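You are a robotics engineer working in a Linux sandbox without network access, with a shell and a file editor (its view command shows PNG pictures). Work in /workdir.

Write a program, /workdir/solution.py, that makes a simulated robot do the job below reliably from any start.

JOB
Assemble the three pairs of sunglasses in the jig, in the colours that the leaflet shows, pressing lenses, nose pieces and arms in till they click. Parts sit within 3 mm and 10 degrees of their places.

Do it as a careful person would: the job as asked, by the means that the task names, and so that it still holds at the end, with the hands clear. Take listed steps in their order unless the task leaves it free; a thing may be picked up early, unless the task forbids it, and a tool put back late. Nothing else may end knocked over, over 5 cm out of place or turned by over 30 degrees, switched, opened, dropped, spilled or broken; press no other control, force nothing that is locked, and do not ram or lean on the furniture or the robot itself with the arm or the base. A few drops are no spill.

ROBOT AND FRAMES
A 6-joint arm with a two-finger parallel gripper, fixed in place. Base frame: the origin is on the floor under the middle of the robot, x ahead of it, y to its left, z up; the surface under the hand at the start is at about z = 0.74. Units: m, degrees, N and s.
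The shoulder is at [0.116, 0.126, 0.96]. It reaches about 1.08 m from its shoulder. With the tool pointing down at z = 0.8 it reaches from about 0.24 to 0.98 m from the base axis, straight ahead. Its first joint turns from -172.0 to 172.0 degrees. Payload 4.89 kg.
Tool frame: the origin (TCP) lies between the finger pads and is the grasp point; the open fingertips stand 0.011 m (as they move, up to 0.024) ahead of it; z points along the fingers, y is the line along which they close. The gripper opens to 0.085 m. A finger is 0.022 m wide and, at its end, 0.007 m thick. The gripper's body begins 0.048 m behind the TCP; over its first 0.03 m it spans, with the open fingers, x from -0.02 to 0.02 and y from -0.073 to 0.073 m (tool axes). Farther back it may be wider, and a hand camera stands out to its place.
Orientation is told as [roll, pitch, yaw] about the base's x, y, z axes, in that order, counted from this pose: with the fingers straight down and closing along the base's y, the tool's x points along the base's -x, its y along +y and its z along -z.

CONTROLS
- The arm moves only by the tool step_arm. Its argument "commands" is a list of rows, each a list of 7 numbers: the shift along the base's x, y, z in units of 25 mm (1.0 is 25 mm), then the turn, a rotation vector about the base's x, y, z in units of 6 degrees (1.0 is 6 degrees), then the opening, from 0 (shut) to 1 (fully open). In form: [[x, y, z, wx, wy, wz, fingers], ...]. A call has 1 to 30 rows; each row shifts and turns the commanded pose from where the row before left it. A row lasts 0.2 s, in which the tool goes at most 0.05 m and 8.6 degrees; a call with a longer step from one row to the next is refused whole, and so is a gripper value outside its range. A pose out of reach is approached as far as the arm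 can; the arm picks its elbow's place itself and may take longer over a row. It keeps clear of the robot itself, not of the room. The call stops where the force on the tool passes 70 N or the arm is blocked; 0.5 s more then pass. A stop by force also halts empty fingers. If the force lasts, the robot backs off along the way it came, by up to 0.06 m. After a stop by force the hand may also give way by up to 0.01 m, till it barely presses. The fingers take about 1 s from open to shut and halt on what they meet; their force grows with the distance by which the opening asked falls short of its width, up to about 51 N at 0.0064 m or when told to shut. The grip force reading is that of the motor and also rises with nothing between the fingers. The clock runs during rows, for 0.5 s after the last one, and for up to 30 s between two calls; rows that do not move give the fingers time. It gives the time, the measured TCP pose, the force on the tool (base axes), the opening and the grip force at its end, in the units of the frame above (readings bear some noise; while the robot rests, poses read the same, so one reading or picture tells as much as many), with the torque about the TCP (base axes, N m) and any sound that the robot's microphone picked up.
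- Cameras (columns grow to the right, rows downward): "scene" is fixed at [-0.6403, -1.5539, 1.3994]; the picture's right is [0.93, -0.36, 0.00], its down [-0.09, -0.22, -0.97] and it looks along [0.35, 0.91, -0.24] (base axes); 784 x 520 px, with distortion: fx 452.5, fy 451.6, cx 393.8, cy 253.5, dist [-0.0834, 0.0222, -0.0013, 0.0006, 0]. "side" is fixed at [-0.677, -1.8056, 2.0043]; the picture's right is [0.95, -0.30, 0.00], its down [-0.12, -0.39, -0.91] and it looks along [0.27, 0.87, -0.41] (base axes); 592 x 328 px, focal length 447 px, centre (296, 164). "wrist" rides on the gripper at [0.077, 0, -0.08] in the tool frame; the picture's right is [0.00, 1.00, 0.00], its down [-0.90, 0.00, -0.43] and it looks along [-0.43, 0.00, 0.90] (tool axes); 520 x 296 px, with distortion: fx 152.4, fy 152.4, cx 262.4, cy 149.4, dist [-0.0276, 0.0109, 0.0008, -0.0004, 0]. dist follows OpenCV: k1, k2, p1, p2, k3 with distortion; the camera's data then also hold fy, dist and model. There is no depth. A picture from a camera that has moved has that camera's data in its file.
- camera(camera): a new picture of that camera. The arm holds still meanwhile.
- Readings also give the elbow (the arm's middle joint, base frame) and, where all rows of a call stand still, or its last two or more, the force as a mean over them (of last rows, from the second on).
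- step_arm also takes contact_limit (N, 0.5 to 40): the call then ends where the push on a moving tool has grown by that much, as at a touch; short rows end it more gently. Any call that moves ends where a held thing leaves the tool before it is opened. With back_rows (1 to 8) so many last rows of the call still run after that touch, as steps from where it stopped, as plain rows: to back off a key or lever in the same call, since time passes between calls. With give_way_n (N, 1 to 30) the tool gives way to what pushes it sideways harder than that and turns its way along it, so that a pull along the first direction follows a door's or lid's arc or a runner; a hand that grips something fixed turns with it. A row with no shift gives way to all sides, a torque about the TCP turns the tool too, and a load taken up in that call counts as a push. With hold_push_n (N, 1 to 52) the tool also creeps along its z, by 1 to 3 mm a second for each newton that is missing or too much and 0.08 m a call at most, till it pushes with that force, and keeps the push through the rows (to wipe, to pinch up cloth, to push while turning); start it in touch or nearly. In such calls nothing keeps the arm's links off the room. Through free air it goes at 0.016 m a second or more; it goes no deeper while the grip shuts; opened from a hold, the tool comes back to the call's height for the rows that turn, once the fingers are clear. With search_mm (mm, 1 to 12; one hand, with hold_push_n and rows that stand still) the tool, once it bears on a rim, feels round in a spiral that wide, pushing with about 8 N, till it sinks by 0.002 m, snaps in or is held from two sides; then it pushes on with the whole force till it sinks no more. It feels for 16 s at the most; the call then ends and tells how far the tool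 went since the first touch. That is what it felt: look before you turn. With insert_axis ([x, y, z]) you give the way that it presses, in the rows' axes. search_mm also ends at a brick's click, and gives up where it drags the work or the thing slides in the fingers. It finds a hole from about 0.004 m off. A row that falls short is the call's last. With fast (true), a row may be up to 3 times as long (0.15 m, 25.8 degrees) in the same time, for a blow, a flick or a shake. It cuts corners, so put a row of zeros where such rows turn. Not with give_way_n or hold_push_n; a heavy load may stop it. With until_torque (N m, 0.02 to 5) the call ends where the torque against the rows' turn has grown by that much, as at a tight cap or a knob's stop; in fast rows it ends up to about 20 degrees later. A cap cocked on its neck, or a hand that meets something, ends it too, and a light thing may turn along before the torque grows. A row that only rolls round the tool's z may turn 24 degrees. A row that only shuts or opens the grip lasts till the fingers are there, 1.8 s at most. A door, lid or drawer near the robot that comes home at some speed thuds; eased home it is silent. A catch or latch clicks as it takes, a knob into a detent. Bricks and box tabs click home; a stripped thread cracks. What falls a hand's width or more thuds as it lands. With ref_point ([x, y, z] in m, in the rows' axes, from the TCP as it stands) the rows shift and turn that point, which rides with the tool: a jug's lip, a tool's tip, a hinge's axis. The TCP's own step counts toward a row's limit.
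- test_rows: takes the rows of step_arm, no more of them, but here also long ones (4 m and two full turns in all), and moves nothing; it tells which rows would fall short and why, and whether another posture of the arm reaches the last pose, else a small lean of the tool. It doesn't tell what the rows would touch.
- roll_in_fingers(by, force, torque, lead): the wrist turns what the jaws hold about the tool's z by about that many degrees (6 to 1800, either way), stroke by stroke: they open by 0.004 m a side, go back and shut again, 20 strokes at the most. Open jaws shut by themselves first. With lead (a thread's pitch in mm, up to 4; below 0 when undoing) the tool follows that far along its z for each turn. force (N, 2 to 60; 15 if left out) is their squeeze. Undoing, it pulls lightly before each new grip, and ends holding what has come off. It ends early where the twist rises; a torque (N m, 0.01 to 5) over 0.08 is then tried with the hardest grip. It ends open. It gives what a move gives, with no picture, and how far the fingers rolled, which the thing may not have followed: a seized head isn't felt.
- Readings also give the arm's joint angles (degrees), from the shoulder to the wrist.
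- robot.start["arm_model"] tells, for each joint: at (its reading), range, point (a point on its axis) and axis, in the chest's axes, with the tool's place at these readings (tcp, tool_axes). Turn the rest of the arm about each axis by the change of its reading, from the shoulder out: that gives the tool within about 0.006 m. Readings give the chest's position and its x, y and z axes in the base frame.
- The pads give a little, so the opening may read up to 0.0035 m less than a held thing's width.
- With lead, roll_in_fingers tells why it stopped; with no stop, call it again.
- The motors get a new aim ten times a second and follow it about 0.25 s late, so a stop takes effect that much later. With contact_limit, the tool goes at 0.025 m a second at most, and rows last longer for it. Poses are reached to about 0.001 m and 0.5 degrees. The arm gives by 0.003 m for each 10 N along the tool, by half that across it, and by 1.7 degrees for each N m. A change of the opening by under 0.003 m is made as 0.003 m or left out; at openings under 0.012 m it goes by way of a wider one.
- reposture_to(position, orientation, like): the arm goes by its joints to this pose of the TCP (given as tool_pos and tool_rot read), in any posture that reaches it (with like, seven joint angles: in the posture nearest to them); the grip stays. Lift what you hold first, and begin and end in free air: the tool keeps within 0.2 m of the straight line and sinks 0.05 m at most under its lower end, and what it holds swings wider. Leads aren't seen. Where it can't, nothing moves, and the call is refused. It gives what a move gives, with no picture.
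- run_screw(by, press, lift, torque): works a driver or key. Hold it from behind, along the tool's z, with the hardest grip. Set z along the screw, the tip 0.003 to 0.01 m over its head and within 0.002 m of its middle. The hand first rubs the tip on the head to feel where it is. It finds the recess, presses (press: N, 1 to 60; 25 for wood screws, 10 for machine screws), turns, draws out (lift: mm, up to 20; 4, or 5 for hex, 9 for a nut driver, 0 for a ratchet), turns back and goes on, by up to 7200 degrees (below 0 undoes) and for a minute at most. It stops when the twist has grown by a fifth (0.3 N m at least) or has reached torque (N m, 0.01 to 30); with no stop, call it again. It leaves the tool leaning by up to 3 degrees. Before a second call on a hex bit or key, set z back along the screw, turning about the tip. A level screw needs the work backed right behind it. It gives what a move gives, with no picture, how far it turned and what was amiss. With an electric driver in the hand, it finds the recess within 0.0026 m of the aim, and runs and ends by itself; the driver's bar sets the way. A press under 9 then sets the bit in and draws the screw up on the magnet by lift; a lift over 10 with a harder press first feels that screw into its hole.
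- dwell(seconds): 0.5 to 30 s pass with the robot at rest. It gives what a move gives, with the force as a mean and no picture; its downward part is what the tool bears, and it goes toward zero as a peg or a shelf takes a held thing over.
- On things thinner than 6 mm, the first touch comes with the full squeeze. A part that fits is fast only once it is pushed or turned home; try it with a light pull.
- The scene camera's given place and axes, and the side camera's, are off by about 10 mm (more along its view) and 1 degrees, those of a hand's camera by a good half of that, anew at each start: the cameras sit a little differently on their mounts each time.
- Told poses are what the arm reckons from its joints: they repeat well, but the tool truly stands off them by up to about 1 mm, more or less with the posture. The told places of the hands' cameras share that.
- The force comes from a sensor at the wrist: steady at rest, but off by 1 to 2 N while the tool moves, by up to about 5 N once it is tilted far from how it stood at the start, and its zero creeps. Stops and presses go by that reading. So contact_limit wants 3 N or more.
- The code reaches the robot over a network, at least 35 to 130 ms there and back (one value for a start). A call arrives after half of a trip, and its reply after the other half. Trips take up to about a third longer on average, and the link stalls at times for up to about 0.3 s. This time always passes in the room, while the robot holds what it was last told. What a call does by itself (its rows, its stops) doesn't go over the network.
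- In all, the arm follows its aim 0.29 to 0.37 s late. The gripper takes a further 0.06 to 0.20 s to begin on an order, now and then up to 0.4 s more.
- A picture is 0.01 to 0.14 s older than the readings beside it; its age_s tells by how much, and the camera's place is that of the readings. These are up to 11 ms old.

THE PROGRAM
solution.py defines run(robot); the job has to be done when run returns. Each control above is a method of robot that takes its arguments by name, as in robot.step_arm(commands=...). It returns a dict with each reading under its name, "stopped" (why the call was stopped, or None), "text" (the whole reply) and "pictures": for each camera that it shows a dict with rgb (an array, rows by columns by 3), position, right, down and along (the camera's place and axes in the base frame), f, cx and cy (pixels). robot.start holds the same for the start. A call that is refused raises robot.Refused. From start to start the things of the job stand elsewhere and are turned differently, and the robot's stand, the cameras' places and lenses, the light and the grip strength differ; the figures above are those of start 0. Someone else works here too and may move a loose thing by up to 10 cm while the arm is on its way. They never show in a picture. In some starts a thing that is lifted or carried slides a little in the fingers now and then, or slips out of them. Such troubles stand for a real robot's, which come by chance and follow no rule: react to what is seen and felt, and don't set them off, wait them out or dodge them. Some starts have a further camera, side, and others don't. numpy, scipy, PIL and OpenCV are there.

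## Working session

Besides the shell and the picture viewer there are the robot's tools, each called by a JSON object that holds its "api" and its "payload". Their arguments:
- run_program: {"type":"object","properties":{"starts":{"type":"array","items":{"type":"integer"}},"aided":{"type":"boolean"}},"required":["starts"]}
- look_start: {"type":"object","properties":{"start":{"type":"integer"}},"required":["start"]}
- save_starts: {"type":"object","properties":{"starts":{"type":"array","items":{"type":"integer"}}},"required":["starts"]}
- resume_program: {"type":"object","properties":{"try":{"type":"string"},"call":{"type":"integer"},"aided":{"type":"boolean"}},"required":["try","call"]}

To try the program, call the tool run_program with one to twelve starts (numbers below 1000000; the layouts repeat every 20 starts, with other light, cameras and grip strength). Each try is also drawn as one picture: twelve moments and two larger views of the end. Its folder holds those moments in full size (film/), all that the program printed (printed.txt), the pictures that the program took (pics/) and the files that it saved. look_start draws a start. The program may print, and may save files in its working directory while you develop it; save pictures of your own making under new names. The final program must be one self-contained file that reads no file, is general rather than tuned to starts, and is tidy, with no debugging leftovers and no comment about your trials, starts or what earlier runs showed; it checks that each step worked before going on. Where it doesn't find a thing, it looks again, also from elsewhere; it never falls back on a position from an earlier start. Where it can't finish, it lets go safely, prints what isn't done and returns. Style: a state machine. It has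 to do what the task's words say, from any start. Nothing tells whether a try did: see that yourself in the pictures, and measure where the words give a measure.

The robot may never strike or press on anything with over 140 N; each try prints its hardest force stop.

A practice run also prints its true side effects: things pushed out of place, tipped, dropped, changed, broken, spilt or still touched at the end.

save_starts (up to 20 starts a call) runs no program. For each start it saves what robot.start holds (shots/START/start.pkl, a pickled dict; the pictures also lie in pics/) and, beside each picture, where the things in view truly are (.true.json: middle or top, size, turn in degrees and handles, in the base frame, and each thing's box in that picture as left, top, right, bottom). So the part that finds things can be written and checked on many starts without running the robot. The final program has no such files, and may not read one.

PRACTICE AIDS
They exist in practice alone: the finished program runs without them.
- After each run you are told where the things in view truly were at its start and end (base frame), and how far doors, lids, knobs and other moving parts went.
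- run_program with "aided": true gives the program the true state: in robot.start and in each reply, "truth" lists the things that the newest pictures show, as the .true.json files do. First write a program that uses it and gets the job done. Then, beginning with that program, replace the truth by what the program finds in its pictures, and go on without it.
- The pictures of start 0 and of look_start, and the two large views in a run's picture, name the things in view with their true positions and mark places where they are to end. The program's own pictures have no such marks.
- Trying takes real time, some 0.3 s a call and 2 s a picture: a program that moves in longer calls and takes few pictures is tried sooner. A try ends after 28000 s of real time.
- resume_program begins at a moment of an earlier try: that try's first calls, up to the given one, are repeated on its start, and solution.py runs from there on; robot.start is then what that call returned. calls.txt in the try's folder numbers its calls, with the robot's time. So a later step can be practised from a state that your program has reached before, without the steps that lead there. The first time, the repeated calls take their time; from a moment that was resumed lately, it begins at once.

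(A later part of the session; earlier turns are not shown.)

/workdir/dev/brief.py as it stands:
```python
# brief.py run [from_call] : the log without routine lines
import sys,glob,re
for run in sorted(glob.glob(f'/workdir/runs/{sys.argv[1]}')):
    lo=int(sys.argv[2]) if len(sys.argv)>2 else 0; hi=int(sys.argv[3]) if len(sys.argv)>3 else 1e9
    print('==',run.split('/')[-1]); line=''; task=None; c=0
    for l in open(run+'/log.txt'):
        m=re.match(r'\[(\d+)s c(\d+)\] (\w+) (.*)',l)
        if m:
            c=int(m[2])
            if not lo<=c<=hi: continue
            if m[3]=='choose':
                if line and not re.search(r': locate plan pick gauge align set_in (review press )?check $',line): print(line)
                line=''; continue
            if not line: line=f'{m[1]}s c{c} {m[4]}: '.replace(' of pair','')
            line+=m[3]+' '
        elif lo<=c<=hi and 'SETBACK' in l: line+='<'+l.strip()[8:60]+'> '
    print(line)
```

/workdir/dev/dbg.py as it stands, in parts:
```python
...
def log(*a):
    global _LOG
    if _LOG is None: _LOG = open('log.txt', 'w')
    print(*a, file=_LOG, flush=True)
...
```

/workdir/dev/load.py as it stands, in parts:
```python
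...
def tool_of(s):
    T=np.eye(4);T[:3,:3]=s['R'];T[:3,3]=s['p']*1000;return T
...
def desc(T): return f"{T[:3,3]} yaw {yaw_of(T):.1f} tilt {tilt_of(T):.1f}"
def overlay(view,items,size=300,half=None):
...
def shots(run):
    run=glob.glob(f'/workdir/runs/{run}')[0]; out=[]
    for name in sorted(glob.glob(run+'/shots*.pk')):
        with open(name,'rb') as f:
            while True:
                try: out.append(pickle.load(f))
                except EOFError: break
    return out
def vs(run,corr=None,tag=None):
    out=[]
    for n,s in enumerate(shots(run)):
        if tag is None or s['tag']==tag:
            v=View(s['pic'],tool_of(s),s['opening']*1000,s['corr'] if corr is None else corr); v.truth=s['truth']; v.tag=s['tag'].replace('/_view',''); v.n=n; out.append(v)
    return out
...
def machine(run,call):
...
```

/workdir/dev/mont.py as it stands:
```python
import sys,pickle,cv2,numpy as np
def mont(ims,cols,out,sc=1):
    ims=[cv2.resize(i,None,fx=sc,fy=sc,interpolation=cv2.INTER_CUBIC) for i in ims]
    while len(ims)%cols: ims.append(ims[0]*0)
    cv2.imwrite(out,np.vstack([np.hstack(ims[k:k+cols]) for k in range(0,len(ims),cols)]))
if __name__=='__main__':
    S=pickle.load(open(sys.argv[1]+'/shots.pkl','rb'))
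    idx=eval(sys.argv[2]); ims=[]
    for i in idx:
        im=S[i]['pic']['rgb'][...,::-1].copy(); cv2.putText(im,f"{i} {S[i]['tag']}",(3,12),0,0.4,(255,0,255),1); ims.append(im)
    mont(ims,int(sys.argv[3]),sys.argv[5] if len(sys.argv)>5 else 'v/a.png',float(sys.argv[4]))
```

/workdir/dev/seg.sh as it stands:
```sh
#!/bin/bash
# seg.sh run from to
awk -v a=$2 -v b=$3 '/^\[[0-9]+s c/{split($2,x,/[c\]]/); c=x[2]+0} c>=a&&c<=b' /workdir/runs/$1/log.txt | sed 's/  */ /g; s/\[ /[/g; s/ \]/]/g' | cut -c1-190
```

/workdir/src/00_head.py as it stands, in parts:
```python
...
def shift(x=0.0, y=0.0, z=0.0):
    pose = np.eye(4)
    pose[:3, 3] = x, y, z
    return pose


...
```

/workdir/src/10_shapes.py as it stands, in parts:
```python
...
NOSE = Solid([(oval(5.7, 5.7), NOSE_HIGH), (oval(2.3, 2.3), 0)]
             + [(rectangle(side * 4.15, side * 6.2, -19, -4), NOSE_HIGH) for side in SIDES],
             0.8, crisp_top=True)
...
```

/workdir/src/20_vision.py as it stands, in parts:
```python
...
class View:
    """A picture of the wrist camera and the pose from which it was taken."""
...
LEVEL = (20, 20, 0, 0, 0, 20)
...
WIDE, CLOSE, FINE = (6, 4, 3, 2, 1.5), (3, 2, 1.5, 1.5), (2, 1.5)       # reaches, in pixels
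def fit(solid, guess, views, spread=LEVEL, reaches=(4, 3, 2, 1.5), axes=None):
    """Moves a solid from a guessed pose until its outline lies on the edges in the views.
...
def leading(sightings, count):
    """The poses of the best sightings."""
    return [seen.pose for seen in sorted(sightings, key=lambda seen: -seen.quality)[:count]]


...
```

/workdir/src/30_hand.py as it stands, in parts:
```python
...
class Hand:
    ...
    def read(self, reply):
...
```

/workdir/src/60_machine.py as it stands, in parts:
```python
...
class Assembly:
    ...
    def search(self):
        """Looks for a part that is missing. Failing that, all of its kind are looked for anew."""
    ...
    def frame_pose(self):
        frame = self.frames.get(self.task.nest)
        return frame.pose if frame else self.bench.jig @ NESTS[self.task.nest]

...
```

{"api": "run_program", "payload": {"starts": [8,9,10,11,12,13], "aided": true}}

```text
start 8: the program ran to its end; ended at 1548 s after 971 calls; force stops 0; side effects: none; picture: runs/030_start8/film.png
truly, at the start (base frame, m): black frame middle [0.496, 0.307, 0.747], turned 87.0 degrees; red frame middle [0.438, 0.006, 0.747], turned 66.0 degrees; white frame middle [0.739, 0.17, 0.747], turned -171.0 degrees; green lens middle [0.515, -0.223, 0.763], turned -90.0 degrees; green lens middle [0.62, -0.298, 0.758], turned -93.0 degrees; brown lens middle [0.507, -0.299, 0.763], turned -90.0 degrees; brown lens middle [0.685, -0.223, 0.763], turned -90.0 degrees; blue lens middle [0.572, -0.217, 0.757], turned -81.0 degrees; blue lens middle [0.695, -0.297, 0.762], turned -97.0 degrees; nose piece middle [0.755, 0.309, 0.745], turned -171.0 degrees; nose piece middle [0.581, 0.342, 0.745], turned 77.0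 degrees; nose piece middle [0.608, 0.165, 0.745], turned -176.0 degrees; black arm middle [0.66, -0.411, 0.814], turned 0.0 degrees; black arm middle [0.54, -0.411, 0.814], turned 0.0 degrees; red arm middle [0.5, -0.411, 0.814], turned 0.0 degrees; red arm middle [0.62, -0.411, 0.814], turned 0.0 degrees
truly, at the end (base frame, m): black frame middle [0.689, -0.021, 0.757], turned -90.0 degrees; red frame middle [0.605, -0.021, 0.757], turned -90.0 degrees; white frame middle [0.52, -0.02, 0.757], turned -91.0 degrees; green lens middle [0.689, 0.013, 0.754], turned -90.0 degrees; green lens middle [0.689, -0.055, 0.754], turned -91.0 degrees; brown lens middle [0.605, -0.055, 0.754], turned -90.0 degrees; brown lens middle [0.605, 0.013, 0.754], turned -91.0 degrees; blue lens middle [0.521, 0.014, 0.754], turned -90.0 degrees; blue lens middle [0.52, -0.054, 0.754], turned -91.0 degrees; nose piece middle [0.523, -0.02, 0.761], turned -92.0 degrees; nose piece middle [0.608, -0.021, 0.76], turned -90.0 degrees; nose piece middle [0.692, -0.021, 0.76], turned -90.0 degrees; black arm middle [0.689, -0.088, 0.823], turned -90.0 degrees; black arm middle [0.69, 0.046, 0.823], turned -89.0 degrees; red arm middle [0.605, 0.046, 0.823], turned -88.0 degrees; red arm middle [0.605, -0.087, 0.823], turned -90.0 degrees
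All three pairs are assembled.

start 9: the program ran to its end; ended at 1507 s after 1013 calls; force stops 0; side effects: ws white arm1 is still touched; picture: runs/030_start9/film.png
truly, at the start (base frame, m): black frame middle [0.583, -0.102, 0.747], turned -106.0 degrees; red frame middle [0.757, 0.083, 0.747], turned -71.0 degrees; white frame middle [0.704, 0.304, 0.747], turned -169.0 degrees; green lens middle [0.666, -0.314, 0.763], turned -100.0 degrees; green lens middle [0.75, -0.388, 0.763], turned -90.0 degrees; brown lens middle [0.671, -0.392, 0.763], turned -84.0 degrees; brown lens middle [0.835, -0.323, 0.763], turned -90.0 degrees; blue lens middle [0.75, -0.323, 0.763], turned -90.0 degrees; blue lens middle [0.835, -0.388, 0.763], turned -90.0 degrees; black arm middle [0.81, -0.511, 0.814], turned 0.0 degrees; black arm middle [0.69, -0.511, 0.814], turned 0.0 degrees; red arm middle [0.65, -0.511, 0.814], turned 0.0 degrees; red arm middle [0.77, -0.511, 0.814], turned 0.0 degrees; white arm middle [0.73, -0.511, 0.814], turned 0.0 degrees; white arm middle [0.85, -0.511, 0.814], turned 0.0 degrees
truly, at the end (base frame, m): black frame middle [0.84, -0.121, 0.757], turned -89.0 degrees; red frame middle [0.755, -0.12, 0.757], turned -89.0 degrees; white frame middle [0.67, -0.121, 0.757], turned -89.0 degrees; green lens middle [0.841, -0.155, 0.754], turned -88.0 degrees; brown lens middle [0.755, -0.154, 0.754], turned -90.0 degrees; brown lens middle [0.754, -0.086, 0.754], turned -88.0 degrees; blue lens middle [0.67, -0.155, 0.754], turned -90.0 degrees; blue lens middle [0.669, -0.087, 0.754], turned -89.0 degrees; nose piece middle [0.758, -0.12, 0.76], turned -90.0 degrees; nose piece middle [0.673, -0.121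, 0.761], turned -88.0 degrees; black arm middle [0.841, -0.187, 0.823], turned -89.0 degrees; red arm middle [0.754, -0.053, 0.823], turned -90.0 degrees; red arm middle [0.756, -0.187, 0.823], turned -88.0 degrees; white arm middle [0.669, -0.054, 0.823], turned -89.0 degrees; white arm middle [0.682, -0.247, 0.828], turned -90.0 degrees; sunglasses leaflet middle [0.992, -0.19, 0.873], turned -87.0 degrees
1409s gauge white arm of pair 1: it is not to be seen in the fingers
1416s gauge white arm of pair 1: it is not to be seen in the fingers
1424s gauge white arm of pair 1: it is not to be seen in the fingers
1431s gauge white arm of pair 1: it is not to be seen in the fingers
1439s gauge white arm of pair 1: it is not to be seen in the fingers
1447s gauge white arm of pair 1: it is not to be seen in the fingers
1455s gauge white arm of pair 1: it is not to be seen in the fingers
1462s gauge white arm of pair 1: it is not to be seen in the fingers
1470s gauge white arm of pair 1: it is not to be seen in the fingers
1477s gauge white arm of pair 1: it is not to be seen in the fingers
1485s gauge white arm of pair 1: it is not to be seen in the fingers
1492s gauge white arm of pair 1: it is not to be seen in the fingers
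1500s gauge white arm of pair 1: it is not to be seen in the fingers
1507s gauge white arm of pair 1: it is not to be seen in the fingers

start 10: the program ran to its end; ended at 1430 s after 976 calls; force stops 0; side effects: none; picture: runs/030_start10/film.png
truly, at the start (base frame, m): black frame middle [0.77, 0.223, 0.747], turned -179.0 degrees; red frame middle [0.54, 0.039, 0.747], turned -150.0 degrees; white frame middle [0.714, 0.069, 0.747], turned 175.0 degrees; green lens middle [0.557, -0.364, 0.763], turned -84.0 degrees; green lens middle [0.655, -0.442, 0.763], turned -89.0 degrees; brown lens middle [0.595, -0.448, 0.749], turned -98.0 degrees; brown lens middle [0.735, -0.372, 0.763], turned -90.0 degrees; blue lens middle [0.649, -0.374, 0.763], turned -95.0 degrees; blue lens middle [0.735, -0.437, 0.763], turned -90.0 degrees; nose piece middle [0.612, 0.213, 0.745], turned -114.0 degrees; nose piece middle [0.462, 0.211, 0.745], turned -8.0 degrees; nose piece middle [0.515, 0.146, 0.745], turned 45.0 degrees; black arm middle [0.71, -0.561, 0.814], turned 0.0 degrees; black arm middle [0.59, -0.561, 0.814], turned 0.0 degrees; red arm middle [0.55, -0.561, 0.814], turned 0.0 degrees; red arm middle [0.67, -0.561, 0.814], turned 0.0 degrees
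truly, at the end (base frame, m): black frame middle [0.74, -0.171, 0.757], turned -91.0 degrees; red frame middle [0.654, -0.171, 0.757], turned -90.0 degrees; white frame middle [0.57, -0.17, 0.757], turned -90.0 degrees; green lens middle [0.739, -0.205, 0.754], turned -91.0 degrees; green lens middle [0.74, -0.137, 0.754], turned -91.0 degrees; brown lens middle [0.654, -0.137, 0.754], turned -88.0 degrees; brown lens middle [0.654, -0.205, 0.754], turned -87.0 degrees; blue lens middle [0.57, -0.204, 0.754], turned -89.0 degrees; blue lens middle [0.57, -0.136, 0.754], turned -90.0 degrees; nose piece middle [0.573, -0.17, 0.76], turned -89.0 degrees; nose piece middle [0.743, -0.171, 0.76], turned -91.0 degrees; nose piece middle [0.657, -0.171, 0.76], turned -89.0 degrees; black arm middle [0.739, -0.237, 0.823], turned -90.0 degrees; black arm middle [0.741, -0.104, 0.823], turned -90.0 degrees; red arm middle [0.654, -0.104, 0.823], turned -89.0 degrees; red arm middle [0.655, -0.238, 0.823], turned -89.0 degrees
977s pick red arm of pair 2: a move was stopped: stopped in row 4: the held thing left the tool; th
All three pairs are assembled.

start 11: the program ran to its end; ended at 1376 s after 954 calls; force stops 2, the hardest at 78 N; side effects: none; picture: runs/030_start11/film.png
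truly, at the start (base frame, m): black frame middle [0.563, 0.101, 0.747], turned 165.0 degrees; red frame middle [0.552, 0.269, 0.747], turned -53.0 degrees; white frame middle [0.737, -0.027, 0.747], turned -161.0 degrees; green lens middle [0.515, -0.373, 0.763], turned -90.0 degrees; green lens middle [0.6, -0.437, 0.763], turned -90.0 degrees; brown lens middle [0.511, -0.444, 0.763], turned -93.0 degrees; brown lens middle [0.68, -0.362, 0.763], turned -84.0 degrees; blue lens middle [0.619, -0.361, 0.758], turned -85.0 degrees; blue lens middle [0.678, -0.445, 0.763], turned -91.0 degrees; nose piece middle [0.492, 0.021, 0.745], turned 149.0 degrees; nose piece middle [0.422, -0.099, 0.745], turned 65.0 degrees; black arm middle [0.66, -0.561, 0.814], turned 0.0 degrees; black arm middle [0.54, -0.561, 0.814], turned 0.0 degrees; red arm middle [0.5, -0.561, 0.814], turned 0.0 degrees; red arm middle [0.62, -0.561, 0.814], turned 0.0 degrees; white arm middle [0.58, -0.561, 0.814], turned 0.0 degrees
truly, at the end (base frame, m): black frame middle [0.69, -0.17, 0.757], turned -90.0 degrees; red frame middle [0.605, -0.17, 0.757], turned -89.0 degrees; white frame middle [0.52, -0.169, 0.757], turned -90.0 degrees; green lens middle [0.69, -0.136, 0.754], turned -91.0 degrees; green lens middle [0.69, -0.204, 0.754], turned -89.0 degrees; brown lens middle [0.604, -0.136, 0.754], turned -89.0 degrees; brown lens middle [0.605, -0.204, 0.754], turned -91.0 degrees; blue lens middle [0.52, -0.203, 0.754], turned -87.0 degrees; blue lens middle [0.519, -0.135, 0.754], turned -90.0 degrees; nose piece middle [0.608, -0.17, 0.76], turned -90.0 degrees; nose piece middle [0.522, -0.168, 0.761], turned -101.0 degrees; nose piece middle [0.693, -0.17, 0.76], turned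 -91.0 degrees; black arm middle [0.69, -0.237, 0.823], turned -89.0 degrees; black arm middle [0.69, -0.103, 0.823], turned -89.0 degrees; red arm middle [0.604, -0.104, 0.823], turned -89.0 degrees; red arm middle [0.606, -0.237, 0.823], turned -88.0 degrees
940s review nose piece of pair 1: it doesn't lie in its seat
All three pairs are assembled.

start 12: the program ran to its end; ended at 1998 s after 1227 calls; force stops 2, the hardest at 70 N; side effects: none; picture: runs/030_start12/film.png
truly, at the start (base frame, m): black frame middle [0.744, 0.279, 0.747], turned 94.0 degrees; red frame middle [0.613, 0.208, 0.747], turned -54.0 degrees; white frame middle [0.905, 0.173, 0.747], turned -161.0 degrees; green lens middle [0.61, -0.317, 0.763], turned -93.0 degrees; green lens middle [0.7, -0.387, 0.763], turned -90.0 degrees; brown lens middle [0.617, -0.394, 0.763], turned -94.0 degrees; brown lens middle [0.785, -0.322, 0.763], turned -90.0 degrees; blue lens middle [0.7, -0.322, 0.763], turned -90.0 degrees; blue lens middle [0.778, -0.399, 0.763], turned -86.0 degrees; nose piece middle [0.619, 0.018, 0.745], turned -92.0 degrees; nose piece middle [0.86, -0.094, 0.745], turned -88.0 degrees; black arm middle [0.76, -0.511, 0.814], turned 0.0 degrees; black arm middle [0.64, -0.511, 0.814], turned 0.0 degrees; red arm middle [0.6, -0.511, 0.814], turned 0.0 degrees; red arm middle [0.72, -0.511, 0.814], turned 0.0 degrees; white arm middle [0.68, -0.511, 0.814], turned 0.0 degrees
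truly, at the end (base frame, m): black frame middle [0.79, -0.12, 0.757], turned -91.0 degrees; red frame middle [0.705, -0.12, 0.757], turned -90.0 degrees; white frame middle [0.62, -0.12, 0.757], turned -91.0 degrees; green lens middle [0.791, -0.086, 0.754], turned -92.0 degrees; green lens middle [0.789, -0.154, 0.754], turned -91.0 degrees; brown lens middle [0.705, -0.154, 0.754], turned -90.0 degrees; brown lens middle [0.706, -0.086, 0.754], turned -89.0 degrees; blue lens middle [0.621, -0.086, 0.754], turned -90.0 degrees; blue lens middle [0.619, -0.154, 0.754], turned -91.0 degrees; nose piece middle [0.623, -0.12, 0.76], turned -91.0 degrees; nose piece middle [0.793, -0.12, 0.76], turned -91.0 degrees; nose piece middle [0.708, -0.12, 0.76], turned -88.0 degrees; black arm middle [0.789, -0.187, 0.823], turned -91.0 degrees; black arm middle [0.791, -0.054, 0.823], turned -91.0 degrees; red arm middle [0.706, -0.053, 0.823], turned -90.0 degrees; red arm middle [0.705, -0.186, 0.823], turned -90.0 degrees
919s gauge red arm of pair 2: a move was stopped: stopped in row 1: the held thing left the tool; th
1239s gauge white arm of pair 1: a move was stopped: stopped in row 13: the held thing left the tool; t
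1300s pick white arm of pair 1: the fingers missed it
1334s pick white arm of pair 1: the fingers missed it
1366s pick white arm of pair 1: the fingers missed it
1399s pick white arm of pair 1: the fingers missed it
1432s pick white arm of pair 1: the fingers missed it
1465s pick white arm of pair 1: the fingers missed it
1644s gauge red arm of pair 2: a move was stopped: stopped in row 5: the held thing left the tool; th
1750s gauge black arm of pair 3: a move was stopped: stopped in row 11: the held thing left the tool; t
All three pairs are assembled.

start 13: the program ran to its end; ended at 2881 s after 1847 calls; force stops 1, the hardest at 70 N; side effects: none; picture: runs/030_start13/film.png
truly, at the start (base frame, m): black frame middle [0.559, 0.198, 0.747], turned -172.0 degrees; red frame middle [0.519, -0.016, 0.747], turned 58.0 degrees; white frame middle [0.801, 0.153, 0.747], turned -20.0 degrees; green lens middle [0.565, -0.323, 0.763], turned -90.0 degrees; green lens middle [0.651, -0.394, 0.763], turned -92.0 degrees; brown lens middle [0.555, -0.397, 0.763], turned -87.0 degrees; brown lens middle [0.735, -0.322, 0.763], turned -90.0 degrees; blue lens middle [0.65, -0.322, 0.763], turned -90.0 degrees; blue lens middle [0.734, -0.401, 0.763], turned -90.0 degrees; nose piece middle [0.564, 0.353, 0.745], turned -101.0 degrees; nose piece middle [0.63, 0.293, 0.745], turned 157.0 degrees; black arm middle [0.71, -0.511, 0.814], turned 0.0 degrees; black arm middle [0.59, -0.511, 0.814], turned 0.0 degrees; red arm middle [0.55, -0.511, 0.814], turned 0.0 degrees; red arm middle [0.67, -0.511, 0.814], turned 0.0 degrees; white arm middle [0.63, -0.511, 0.814], turned 0.0 degrees
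truly, at the end (base frame, m): black frame middle [0.74, -0.121, 0.757], turned -90.0 degrees; red frame middle [0.655, -0.121, 0.757], turned -90.0 degrees; white frame middle [0.57, -0.12, 0.757], turned -89.0 degrees; green lens middle [0.739, -0.155, 0.754], turned -89.0 degrees; green lens middle [0.74, -0.087, 0.754], turned -89.0 degrees; brown lens middle [0.655, -0.155, 0.754], turned -90.0 degrees; brown lens middle [0.655, -0.087, 0.754], turned -89.0 degrees; blue lens middle [0.57, -0.086, 0.754], turned -87.0 degrees; blue lens middle [0.571, -0.154, 0.754], turned -88.0 degrees; nose piece middle [0.658, -0.121, 0.76], turned -90.0 degrees; nose piece middle [0.573, -0.12, 0.76], turned -89.0 degrees; nose piece middle [0.743, -0.12, 0.76], turned -92.0 degrees; black arm middle [0.739, -0.187, 0.823], turned -90.0 degrees; black arm middle [0.74, -0.054, 0.823], turned -90.0 degrees; red arm middle [0.655, -0.054, 0.823], turned -90.0 degrees; red arm middle [0.655, -0.188, 0.823], turned -90.0 degrees
972s gauge nose piece of pair 1: it is not to be seen in the fingers
1228s align nose piece of pair 1: it slipped out of the fingers
nose piece of pair 1: it is not to be found
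1883s locate black arm of pair 3: it is no longer where it was
2200s locate white arm of pair 1: it is no longer where it was
2245s gauge white arm of pair 1: a move was stopped: stopped in row 14: the held thing left the tool; t
2307s pick white arm of pair 1: the fingers missed it
2339s pick white arm of pair 1: the fingers missed it
2373s pick white arm of pair 1: the fingers missed it
2403s pick white arm of pair 1: the fingers met something on the way in
2433s pick white arm of pair 1: the fingers met something on the way in
2465s pick white arm of pair 1: the fingers missed it
2572s locate white arm of pair 1: it is no longer where it was
2593s locate white arm of pair 1: it is no longer where it was
2880s locate white arm of pair 1: it is no longer where it was
```

```bash
cd /workdir; ls runs | tail -7; ls -la runs/030_start13 | head -30; python dev/brief.py '030*' | cut -c1-420
```

```text
029_start7
030_start10
030_start11
030_start12
030_start13
030_start8
030_start9
total 208012
drwxr-xr-x  4 agent agent     4096 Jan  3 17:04 .
drwxr-xr-x 64 agent agent     4096 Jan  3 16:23 ..
-rw-r--r--  1 agent agent     1021 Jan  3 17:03 bench.pk
-rw-r--r--  1 agent agent    39739 Jan  1  1970 calls.txt
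drwxr-xr-x  2 agent agent     4096 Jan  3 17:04 film
-rw-r--r--  1 agent agent  1267342 Jan  1  1970 film.png
-rw-r--r--  1 agent agent    59837 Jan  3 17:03 log.txt
drwxr-xr-x  2 agent agent    36864 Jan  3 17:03 pics
-rw-r--r--  1 agent agent      956 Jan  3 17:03 printed.txt
-rw-r--r--  1 agent agent 23239761 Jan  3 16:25 shots00.pk
-rw-r--r--  1 agent agent 23239635 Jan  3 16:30 shots01.pk
-rw-r--r--  1 agent agent 23240267 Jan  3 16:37 shots02.pk
-rw-r--r--  1 agent agent 23239321 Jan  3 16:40 shots03.pk
-rw-r--r--  1 agent agent 23238976 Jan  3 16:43 shots04.pk
-rw-r--r--  1 agent agent 23237872 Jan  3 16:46 shots05.pk
-rw-r--r--  1 agent agent 23239455 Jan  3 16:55 shots06.pk
-rw-r--r--  1 agent agent 23240309 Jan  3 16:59 shots07.pk
-rw-r--r--  1 agent agent 23238954 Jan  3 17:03 shots08.pk
-rw-r--r--  1 agent agent    93555 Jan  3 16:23 solution.py
-rw-r--r--  1 agent agent  2292303 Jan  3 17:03 states.pk
== 030_start10
0s c0 : survey calibrate take_stock read_leaflet 
435s c302 brown lens 2: locate plan pick gauge set_aside 
950s c675 red arm 2: locate plan pick <a move was stopped: stopped in row 4: the held thing> recover 
980s c690 red arm 2: search 
1003s c701 white arm 1: search 
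1421s c969 white arm 1: inspect finish 
== 030_start11
0s c0 : survey calibrate take_stock read_leaflet 
646s c453 blue lens 1: locate plan pick gauge set_aside 
864s c615 nose piece 1: locate plan pick gauge align set_in review <it doesn't lie in its seat> recover 
942s c682 nose piece 1: locate plan pick gauge set_aside 
1366s c947 white arm 1: inspect finish 
== 030_start12
0s c0 : survey calibrate take_stock read_leaflet 
630s c430 blue lens 1: locate plan pick gauge set_aside 
888s c629 red arm 2: locate plan pick gauge <a move was stopped: stopped in row 1: the held thing> recover 
923s c646 red arm 2: search 
947s c661 red arm 2: locate plan pick gauge set_aside 
997s c682 red arm 2: locate plan pick gauge set_aside 
1044s c703 red arm 2: locate plan pick gauge set_aside 
1208s c793 white arm 1: locate plan pick gauge <a move was stopped: stopped in row 13: the held thin> recover 
1242s c809 white arm 1: search 
1266s c824 white arm 1: locate plan pick <the fingers missed it> recover 
1304s c841 white arm 1: locate plan pick <the fingers missed it> recover 
1337s c858 white arm 1: locate plan pick <the fingers missed it> recover 
1369s c875 white arm 1: locate plan pick <the fingers missed it> recover 
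1402s c892 white arm 1: locate plan pick <the fingers missed it> recover 
1435s c909 white arm 1: locate plan pick <the fingers missed it> recover 
1468s c926 white arm 1: locate plan pick gauge set_aside 
1510s c947 white arm 1: locate plan pick gauge set_aside 
1614s c1006 red arm 2: locate plan pick gauge <a move was stopped: stopped in row 5: the held thing> recover 
1646s c1022 red arm 2: search 
1721s c1065 black arm 3: locate plan pick gauge <a move was stopped: stopped in row 11: the held thin> recover 
1753s c1081 black arm 3: search 
1776s c1096 black arm 3: locate plan pick gauge set_aside 
1822s c1117 black arm 3: locate plan pick gauge set_aside 
1989s c1220 white arm 1: inspect finish 
== 030_start13
0s c0 : survey calibrate take_stock read_leaflet 
645s c431 blue lens 1: locate plan pick gauge set_aside 
746s c495 brown lens 2: locate plan pick gauge set_aside 
948s c639 nose piece 1: locate plan pick gauge <it is not to be seen in the fingers> recover 
975s c658 nose piece 1: search 
1194s c794 nose piece 1: locate plan pick gauge align <it slipped out of the fingers> recover 
1232s c816 nose piece 1: search 
1694s c1094 nose piece 1: search 
1877s c1230 black arm 3: locate <it is no longer where it was> recover 
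1887s c1237 black arm 3: search 
2193s c1455 white arm 1: locate <it is no longer where it was> recover 
2202s c1462 white arm 1: search 
2217s c1473 white arm 1: locate plan pick gauge <a move was stopped: stopped in row 14: the held thin> recover 
2248s c1488 white arm 1: search 
2272s c1503 white arm 1: locate plan pick <the fingers missed it> recover 
2310s c1520 white arm 1: locate plan pick <the fingers missed it> recover 
2343s c1537 white arm 1: locate plan pick <the fingers missed it> recover 
2376s c1554 white arm 1: locate plan pick <the fingers met something on the way in> recover 
2406s c1570 white arm 1: locate plan pick <the fingers met something on the way in> recover 
2436s c1586 white arm 1: locate plan pick <the fingers missed it> recover 
2468s c1603 white arm 1: locate plan pick gauge set_aside 
2509s c1624 white arm 1: locate plan pick gauge set_aside 
2564s c1651 white arm 1: locate <it is no longer where it was> recover 
2574s c1659 white arm 1: search 
2588s c1670 white arm 1: locate <it is no longer where it was> recover 
2596s c1677 white arm 1: search 
2874s c1841 white arm 1: locate <it is no longer where it was> 
== 030_start8
0s c0 : survey calibrate take_stock read_leaflet 
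620s c400 blue lens 1: locate plan pick gauge set_aside 
718s c459 green lens 3: locate plan pick gauge set_aside 
822s c524 brown lens 2: locate plan pick gauge set_aside 
926s c586 blue lens 1: locate plan pick gauge set_aside 
1538s c964 white arm 1: inspect finish 
== 030_start9
0s c0 : survey calibrate take_stock read_leaflet 
818s c551 brown lens 2: locate plan pick gauge set_aside 
1375s c928 white arm 1: locate plan pick gauge <it is not to be seen in the fingers> recover gauge <it is not to be seen in the fingers> recover gauge <it is not to be seen in the fingers> recover gauge <it is not to be seen in the fingers> recover gauge <it is not to be seen in the fingers> recover gauge <it is not to be seen in the fingers> recover gauge <it is not to be seen in the fingers> recover gauge <it is no
```

```bash
cd /workdir; dev/seg.sh 030_start9 928 960 | head -32; echo; dev/seg.sh 030_start11 615 740 | grep -v "^\[.*\(choose\|plan\)" | head -90
```

```text
[1375s c928] check black arm of pair 3
[1375s c928] choose black arm of pair 3
[1375s c928] locate white arm of pair 1
 look #192 arm [848.6 -512. 812.5] 24 
 white [9.8 9.5 8.1] q0.93 [848.3 -501.3 744.6] y-166.2 t89.4 | true-est [1.2 1.5 1.5] y0.0 t2
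[1380s c933] plan white arm of pair 1
 grip [-3.7 117.8 0.] y116.6 t90.0 4.0 17 6.0 True False take [849.5 -502.4 862.4] y88.7 t21.7
[1380s c933] pick white arm of pair 1
 fit pick arm #193 q0.61 [846.9 -506.1 744.6] y0.5 t2.4 d[-1.3 -4.8 0.] r[-0. 0. 1.7] | true-est [2.2 6.3 1.5] y0.0 t2
 feel False [847.8 -507. 862.2] y90.5 t21.7 [-1. -0.9 0.6] miss [170. -327.1 85.4]
 grip 0.0 -> 4.0 45.5N [848.3 -507.1 862.1] y90.6 t21.6 [1.3 -0.4 0.6]
[1398s c940] gauge white arm of pair 1
 feel True [687.2 -247.8 856.4] y0.5 t23.8 [-0.5 -1.4 1.8] miss [6. -58.9 -15.6]
 fit sight_held arm #194 q0.00 [683.8 -248. 759.6] y-89.6 t0.1 d[-0. 0. 0.] r[0. 0. -0.] | true-est [80.8 61.2 -4.9] y-88.0 t0
 fit sight_held arm #194 q0.05 [683.1 -248.1 759.6] y-89.6 t0.3 d[-0.7 -0. -0.] r[-0. 0.4 -0.] | true-est [81. 61.2 -4.9] y-88.0 t0
 SETBACK it is not to be seen in the fingers
[1409s c945] recover white arm of pair 1
[1410s c946] gauge white arm of pair 1
 feel True [686.9 -247.7 856.4] y0.5 t23.8 [-0.2 -2. 1.1] miss [5.7 -58.8 -15.]
 fit sight_held arm #195 q0.00 [683.6 -247.7 759.5] y-89.6 t0.1 d[0. -0. -0.] r[-0. -0. 0.] | true-est [81. 60.8 -4.8] y-88.0 t0
 fit sight_held arm #195 q0.02 [683.4 -247.7 759.5] y-89.6 t0.0 d[-0.1 -0. -0.] r[-0. 0.1 -0.] | true-est [81. 60.8 -4.8] y-88.0 t0
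 SETBACK it is not to be seen in the fingers
[1416s c950] recover white arm of pair 1
[1417s c951] gauge white arm of pair 1
 feel True [686.9 -247.8 856.4] y0.5 t23.8 [-0.9 -1.9 0.9] miss [5.7 -58.9 -15.]
 fit sight_held arm #196 q0.00 [683.5 -247.7 760.] y-89.6 t0.1 d[-0. 0. -0.] r[0. 0. -0.] | true-est [81.1 60.8 -5.3] y-88.0 t0
 fit sight_held arm #196 q0.02 [682.6 -247.7 760.] y-89.6 t0.4 d[-0.8 -0. -0.] r[-0. 0.5 -0.] | true-est [81.3 60.8 -5.3] y-88.0 t0
 SETBACK it is not to be seen in the fingers
[1424s c955] recover white arm of pair 1
[1425s c956] gauge white arm of pair 1
 feel True [686.8 -247.6 856.5] y0.5 t23.8 [-0.4 -2. 0.5] miss [5.6 -58.7 -14.9]
 fit sight_held arm #197 q0.00 [683.3 -247.5 758.8] y-89.6 t0.1 d[0. -0. -0.] r[-0. -0. 0.] | true-est [81.3 60.6 -4.1] y-88.0 t0

[864s c615] check nose piece of pair 2
[864s c615] locate nose piece of pair 1
 look #135 nose piece [421.4 -98.4 744.7] 24 
 [4.1 4.1 3.6] q0.85 [415.3 -95.8 740.] y65.2 t0.3 | true-est [0.4 -0.3 0.5] y65.0 t0
 grip [-0. -4. 27.] y-90.0 t0.0 12.4 23.4 2.8 True False take [418.9 -97.3 767.] y-24.8 t0.3
[874s c624] pick nose piece of pair 1
 fit pick nose #136 q0.91 [415.4 -95.4 740.] y64.8 t0.3 d[0.1 0.3 0.] r[0. -0. -0.5] | true-est [0.3 -0.6 0.5] y65.0 t0
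 feel False [419.5 -96.4 767.7] y-25.2 t0.5 [0.6 0.2 1.] miss [-110.4 72.4 -11.2]
 grip 0.0 -> 12.3 43.8N [419.6 -96.4 767.7] y-25.2 t0.5 [0.2 0. 0.7]
[887s c631] gauge nose piece of pair 1
 fit sight_held nose #137 q0.80 [415.8 -94. 768.2] y65.4 t0.3 d[0.4 0.5 -0.] r[0. 0.1 0.6] | true-est [-0.2 -1.1 0.3] y65.0 t0
[887s c632] align nose piece of pair 1
 fit align frame #138 q0.49 [520.3 -169.2 750.5] y-89.5 t0.0 d[0.4 -0.1 0.] r[0. 0. 0.1] | true-est [-0.3 -0.8 0.] y-90.0 t0
[894s c635] set_in nose piece of pair 1
 feel True [527. -168.3 788.3] y180.0 t0.4 [0.2 -0.1 0.9] miss [0.8 0.2 5.6]
 push (5, 12) None [526.6 -168.5 787.8] y180.0 t0.4 peak [-1.4 0.7 8.8] miss [0.4 0. 5.1] 
 feel True [526.6 -168.2 787.5] y180.0 t0.4 [0.7 0.2 0.1] miss [0.4 0.3 4.8]
 push (5, 12) None [526.4 -168.3 787.3] y180.0 t0.4 peak [-1. 0.3 5.4] miss [0.2 0.2 4.6] 
 feel True [527.3 -168.7 787.6] y180.0 t0.4 [0.2 0. 0.2] miss [1.1 -0.2 4.9]
 push (5, 12) None [527.7 -168.3 787.9] y180.0 t0.4 peak [-0.8 0.2 5.8] miss [1.5 0.2 5.2] 
 feel True [526.1 -168.8 783.9] y180.0 t0.4 [0.6 0. 1.2] miss [-0.1 -0.3 1.2]
 push (5, 12) None [526.2 -168.9 783.9] y180.0 t0.4 peak [-0.7 1. 8.4] miss [-0. -0.4 1.2] 
 !! stopped in row 1: the force on the tool passed its limit at 78 N (the readings are from af [526.2 -169.4 779.3] y179.9 t0.3 [-0.3 0.5 4.4] 12.0
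 push (54.0, 6) None [526.4 -169.2 779.3] y179.9 t0.2 peak [0. 2. 38.3] miss [0.2 -0.8 -3.4] 
[938s c678] review nose piece of pair 1
 SETBACK it doesn't lie in its seat
[940s c680] recover nose piece of pair 1
[942s c682] locate nose piece of pair 1
 look #142 nose piece [547. -156.9 761.7] 24 
 [5.8 5.8 5.7] q0.73 [530.3 -169.9 756.6] y-90.1 t3.9 | true-est [0.9 -0.4 0.2] y-90.0 t5
 grip [-0. -4. 27.] y90.0 t0.0 12.4 23.4 2.8 False False take [525.1 -168.6 783.4] y-0.3 t3.9
[961s c692] pick nose piece of pair 1
 fit pick nose #143 q0.81 [530.4 -170. 756.6] y-89.7 t3.9 d[0. -0.1 0.] r[0. -0. 0.4] | true-est [0.8 -0.2 0.2] y-90.0 t5
 feel False [523.8 -167.3 783.7] y0.2 t4.0 [0.3 0.3 0.4] miss [-5.3 0.6 4.9]
 grip 0.0 -> 12.3 43.9N [523.8 -167.3 783.7] y0.2 t4.0 [0.6 -0.2 0.6]
[974s c699] gauge nose piece of pair 1
[974s c699] set_aside nose piece of pair 1
 feel True [623.7 152.2 767.5] y0.5 t0.3 [0.4 0.2 1.1] miss [98.7 321.3 -14.9]
[987s c704] locate nose piece of pair 1
 look #146 nose piece [623.4 150.6 744.4] 24 
 [4. 3.9 3.5] q0.86 [629. 152.4 739.7] y-89.0 t0.1 | true-est [1. -0.2 0.8] y-89.0 t0
 grip [-0. -4. 27.] y90.0 t0.0 12.4 23.4 2.8 True False take [624.9 152.3 766.6] y1.0 t0.1
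[997s c713] pick nose piece of pair 1
 fit pick nose #147 q0.87 [629. 151.9 739.7] y-88.9 t0.1 d[-0. -0.4 0.] r[-0. -0. 0.1] | true-est [1. 0.2 0.8] y-89.0 t0
 feel False [624.6 152.4 766.6] y1.2 t0.1 [0.3 0.1 0.4] miss [94.3 321.5 -12.3]
 grip 0.0 -> 12.3 43.9N [624.5 152.4 766.5] y1.2 t0.1 [0.6 -0.2 0.4]
[1012s c720] gauge nose piece of pair 1
 fit sight_held nose #148 q0.80 [629.8 152.7 768.] y-88.5 t0.1 d[0.9 0. -0.] r[-0. 0.1 0.4] | true-est [0.2 -0.5 0.4] y-88.0 t0
[1012s c721] align nose piece of pair 1
 fit align frame #149 q0.53 [519.8 -168.8 750.5] y-89.9 t0.0 d[-0.4 0.4 0.] r[0. 0. -0.3] | true-est [0.2 -0.2 0.] y-90.0 t0
[1016s c725] set_in nose piece of pair 1
 feel True [524.9 -168.8 785.1] y0.2 t0.1 [0.3 0.5 -0.5] miss [0.4 -0.1 3.3]
 push (5, 12) None [524.6 -168.6 782.8] y0.2 t0.1 peak [-0.2 0.3 5.7] miss [0.1 0.1 1.] 
 !! heard: snap [524.8 -169.1 779.] y0.2 t0.4 [-1.1 -0.7 39.5] 12.0
 !! heard: pop [524.2 -168.3 779.8] y0.2 t0.1 [1.1 -0.6 1.1] 12.0
 push (54.0, 6) None [524.2 -168.3 779.8] y0.2 t0.1 peak [-1.1 -0.7 39.5] miss [-0.3 0.4 -2.] 
```

```bash
cd /workdir; grep -h "heard" runs/0[23]*/log.txt | sed -E 's/ *\[.*//' | sort | uniq -c; grep -B6 -A3 "heard.*pop" runs/0[23]*/log.txt | grep -E "pop|set_in|press|snap" | sed 's/  */ /g' | cut -c1-170 | head -20; cat dev/show.py; python dev/show.py 030_start9 "193,194,195" 3 1.0
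```

```text
      6    !! heard: pop
    208    !! heard: snap
runs/021_start9/log.txt- !! heard: snap [ 760.7 -121.3 778.7] y3.6 t0.5 [-1.1 -0.1 32.6] 12.0
runs/021_start9/log.txt: !! heard: pop [ 761. -121.4 779.2] y3.6 t0.4 [-1.2 -0.7 4.8] 12.0
runs/029_start4/log.txt-[1910s c1353] set_in nose piece of pair 1
runs/029_start4/log.txt- !! heard: snap [525.1 -69.8 778.8] y0.9 t0.2 [-0.3 -1. 33.4] 12.1
runs/029_start4/log.txt: !! heard: pop [525.1 -69.8 779.1] y0.8 t0.2 [-0.4 -0.5 0.2] 12.1
runs/029_start4/log.txt- !! heard: snap [525.2 -69.8 779.1] y0.8 t0.1 [-0.2 -0.6 -0.2] 18.0
runs/029_start5/log.txt-[857s c596] set_in nose piece of pair 1
runs/029_start5/log.txt- !! heard: snap [ 627.5 -119.6 779.2] y-0.0 t0.8 [-2.3 1.4 44.1] 12.0
runs/029_start5/log.txt: !! heard: pop [ 627.7 -119.6 779.8] y-0.0 t0.5 [-2.9 2. 11.5] 12.0
runs/030_start11/log.txt-[1016s c725] set_in nose piece of pair 1
runs/030_start11/log.txt- !! heard: snap [ 524.8 -169.1 779. ] y0.2 t0.4 [-1.1 -0.7 39.5] 12.0
runs/030_start11/log.txt: !! heard: pop [ 524.2 -168.3 779.8] y0.2 t0.1 [ 1.1 -0.6 1.1] 12.0
runs/030_start8/log.txt-[1160s c738] set_in nose piece of pair 1
runs/030_start8/log.txt- !! heard: snap [526.6 -20.1 779.3] y-0.2 t0.9 [-2.2 -1.4 39.4] 12.0
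runs/030_start8/log.txt: !! heard: pop [526.5 -20.2 779.9] y-0.2 t0.5 [-0.7 0.2 2.6] 12.0
runs/030_start9/log.txt-[1059s c724] set_in nose piece of pair 1
runs/030_start9/log.txt- !! heard: snap [ 675.8 -121.1 778.8] y0.4 t0.2 [-1.5 -2.3 35. ] 12.0
runs/030_start9/log.txt: !! heard: pop [ 675.8 -121.3 779.4] y0.5 t0.5 [-0.8 -1.1 3.1] 12.0
from load import *
V=vs(sys.argv[1]); idx=eval(sys.argv[2]); ims=[bgr(V[i]) for i in idx]
if len(sys.argv)>5:
    x0,x1,y0,y1=eval(sys.argv[5]); ims=[im[y0:y1,x0:x1] for im in ims]
mont(ims,int(sys.argv[3]),'v/a.png',float(sys.argv[4]))
```

View /workdir/v/a.png

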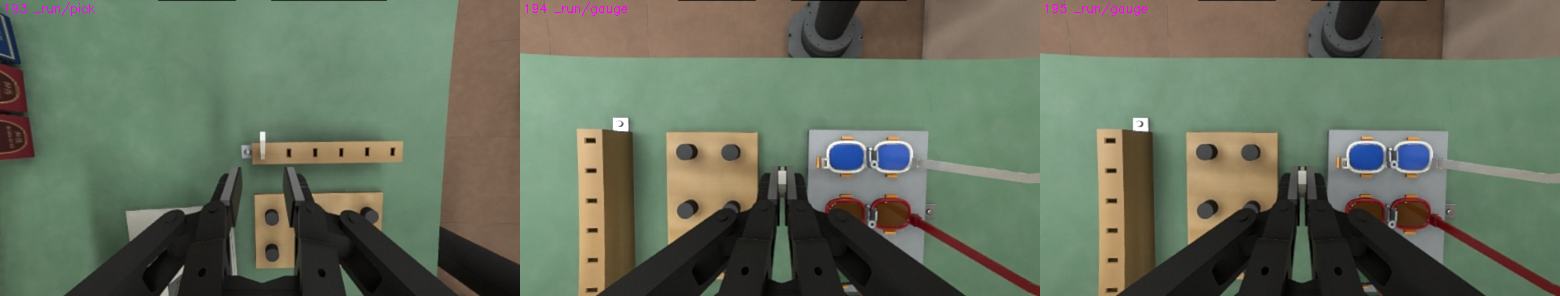

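```bash
cd /workdir; cat > dev/t.py <<'P'
from load import *
import re
rows=[]
for f in sorted(glob.glob('runs/0[23]*/log.txt')):
    L=open(f).read().split('\n')
    for i,l in enumerate(L):
        m=re.match(r'   fit pick arm #(\d+) q(\S+) .* t(\S+) d\[(.*?)\] r\[(.*?)\] \| true-est \[(.*?)\]',l)
        if m and float(m[3])<10 and f[5:8]>='029':
            d=np.array(m[4].split(),float); e=np.array(m[6].split(),float)
            if abs(e).max()<12: rows.append(np.r_[float(m[2]),d[:2],e[:2],(e+d)[:2]])
r=np.array(rows); print(len(r)); print('q d true-est(after) true-est(before)'); print(np.percentile(r,[0,10,50,90,100],axis=0)); print(r.std(0))
A=machine('030_start11',678); V=vs('030_start11'); v=V[139]; print(v.tag)
kind=A.part.kind; raised=shift(z=kind.detent)@A.frame_pose()@A.seat
guesses=[raised]+leading(search(kind.outline,v,raised,(25,25),*kind.raster),2)
S=[fit(kind.outline,g,[v],LEVEL,WIDE) for g in guesses]
for s in S: print(round(s.quality,2),desc(s.pose))
mont([overlay(v,[(NOSE,s.pose)],half=40) for s in S],3,'v/a.png',1)
P
python dev/t.py; dev/seg.sh 030_start12 809 950 | grep -E "white|feel|grip|SETB|!!" | grep -v "^\[" | cut -c1-170 | head -44
```

```text
54
q d true-est(after) true-est(before)
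[[ 0.55 -1.4  -4.8  -0.6  -1.8  -0.6  -1.5 ]
 [ 0.59 -0.3  -0.7  -0.27 -0.9  -0.1  -1.  ]
 [ 0.7   0.   -0.4   0.2   0.05  0.2  -0.2 ]
 [ 0.82  0.37  0.2   1.18  1.4   0.9   0.87]
 [ 0.87  0.9   1.7   2.2   6.3   1.6   1.6 ]]
[0.09 0.38 0.75 0.57 1.19 0.49 0.76]
_run/review
0.51 [ 529.53 -172.22  757.2 ] yaw -111.1 tilt 0.0
0.4 [ 550.52 -138.96  757.2 ] yaw -6.9 tilt 0.0
0.53 [ 545.64 -163.43  757.2 ] yaw 168.1 tilt 0.0
 white [14.8 15.5 15.7] q0.67 [617.6 -371.9 757.6] y53.3 t22.4 | true-est [0.7 -0.5 -3.6] y178.0 t94
 white [14.6 14.7 14.1] q0.75 [618.3 -373.2 757.6] y52.7 t22.4 | true-est [160.6 -172.9 62.4] y0.0 t2
 white [14.2 14.2 13.6] q0.75 [618.2 -372.8 757.6] y52.8 t22.4 | true-est [160.8 -173.1 62.4] y0.0 t2
 grip [0. 76. -23.1] y90.0 t0.0 8.459016393442623 14.459016393442623 6.0 False True take [560.9 -318.9 768.9] y-40.1 t22.4
 feel True [560. -321.3 768.1] y-40.0 t22.5 [1. -0.7 1.9] miss [-71.1 -276.9 -8.8]
 grip 0.0 -> 0.0 38.7N [559.9 -320.8 770.1] y-40.0 t22.5 [0.3 0.9 6.1]
 SETBACK the fingers missed it
 white [12.9 12.8 12.1] q0.77 [617. -374. 757.] y57.0 t25.9 | true-est [-1.7 -0.7 -3.9] y150.0 t95
 grip [0. 62. -23.1] y90.0 t0.0 9.193442622950819 15.193442622950819 4.0 False True take [568.5 -330.9 770.] y-36.4 t25.9
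 feel True [565.7 -331.1 768.3] y-35.7 t25.9 [0.8 -0.6 1.5] miss [-65.7 -288. -8.]
 !! stopped in row 1: the held thing left the tool; the commanded pose is now the measured one [566.1 -329.4 771.7] y-35.6 t26.0 [0.7 -1.6 1.8] 0.0
 grip 0.0 -> 0.0 38.3N [566.1 -329.4 771.7] y-35.6 t26.0 [0.7 -1.6 1.8]
 SETBACK the fingers missed it
 white [12.9 12.8 12.1] q0.78 [614.6 -373.2 757.] y60.1 t25.8 | true-est [0.3 -0.3 -3.9] y150.0 t95
 grip [0. 62. -23.1] y90.0 t0.0 9.193442622950819 15.193442622950819 4.0 False True take [563.9 -332.7 770.] y-33.3 t25.8
 feel True [562.8 -333.2 768.5] y-32.9 t25.6 [0.5 -0.6 1.1] miss [-68. -290.1 -7.8]
 !! stopped in row 1: the held thing left the tool; the commanded pose is now the measured one [563.2 -331.8 772.] y-32.9 t25.7 [0.9 -0.5 2.1] 0.0
 grip 0.0 -> 0.0 39.7N [563.2 -331.8 772.] y-32.9 t25.7 [0.9 -0.5 2.1]
 SETBACK the fingers missed it
 white [12.9 12.8 12.1] q0.81 [614. -372.9 757.] y62.5 t25.8 | true-est [170. -162.8 62.1] y0.0 t2
 grip [0. 62. -23.1] y90.0 t0.0 9.193442622950819 15.193442622950819 4.0 False True take [561.5 -334.7 770.] y-30.9 t25.8
 feel True [561.6 -336.2 768.6] y-30.2 t25.8 [0.3 -0.9 1.7] miss [-68.7 -293.3 -7.7]
 !! stopped in row 1: the force on the tool passed its limit at 70 N (the readings are from af [562.4 -334.4 771.3] y-29.9 t25.7 [0. -0.7 1.8] 0.0
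 grip 0.0 -> 0.0 39.7N [562.4 -334.4 771.3] y-29.9 t25.7 [0. -0.7 1.8]
 SETBACK the fingers missed it
 white [12.9 12.8 12.1] q0.79 [614.7 -373.8 757.2] y66.0 t25.7 | true-est [-1.3 0. -3.8] y156.0 t95
 grip [0. 62. -23.1] y90.0 t0.0 9.193442622950819 15.193442622950819 4.0 False True take [560. -338.9 770.] y-27.4 t25.7
 feel True [558.7 -339.9 768.3] y-26.3 t25.7 [-0.7 -0.8 1.6] miss [-70.8 -297.1 -8.]
 !! stopped in row 1: the held thing left the tool; the commanded pose is now the measured one [559. -338.1 771.8] y-26.2 t25.7 [0.4 -0.3 1.7] 0.0
 grip 0.0 -> 0.0 39.1N [559. -338.1 771.8] y-26.2 t25.7 [0.4 -0.3 1.7]
 SETBACK the fingers missed it
 white [12.9 12.8 12.1] q0.77 [613.6 -373.6 757.2] y68.3 t25.7 | true-est [-0.4 -0.6 -4.8] y158.0 t95
 grip [0. 62. -23.1] y90.0 t0.0 9.193442622950819 15.193442622950819 4.0 False True take [557.5 -340.8 770.] y-25.1 t25.7
 feel True [555.1 -342.3 768.5] y-24.3 t25.6 [0.4 -0.7 1.2] miss [-74.1 -299.5 -7.9]
 grip 0.0 -> 0.0 38.6N [555.2 -341.6 770.1] y-24.4 t25.7 [-0.3 0.8 5.1]
 SETBACK the fingers missed it
 white [13.5 13.4 12.8] q0.80 [610.8 -373.8 751.7] y74.6 t4.6 | true-est [0.1 -0.2 1.3] y134.0 t95
 grip [0. 62. -23.1] y90.0 t0.0 9.193442622950819 23.19344262295082 0.0 False True take [549.7 -356.3 770.1] y-15.5 t4.6
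 feel False [549.5 -358.1 767.3] y-15.3 t4.8 [0.8 -0.8 0.6] miss [-77.1 -306.1 -11.3]
 grip 0.0 -> 9.6 49.4N [549.4 -357.8 767.3] y-15.2 t4.7 [0.9 1.1 0.5]
 feel True [661. -323.2 785.4] y0.5 t0.2 [0.2 -0.4 0.4] miss [95.2 -270. 10.3]
 white [13.5 13.4 12.8] q0.80 [723.1 -321.4 763.8] y90.8 t0.0 | true-est [0.1 -0.2 0.2] y-176.0 t90
```

View /workdir/v/a.png

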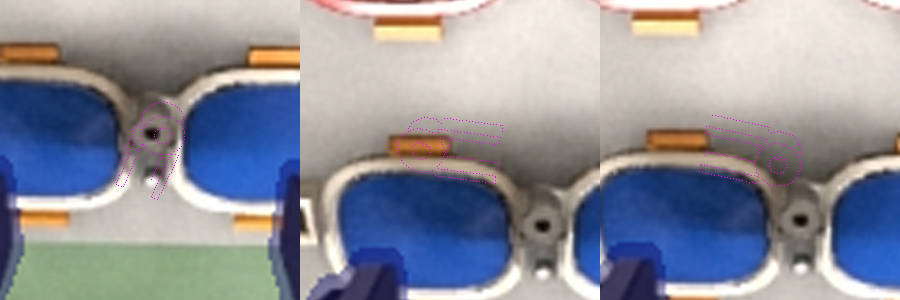

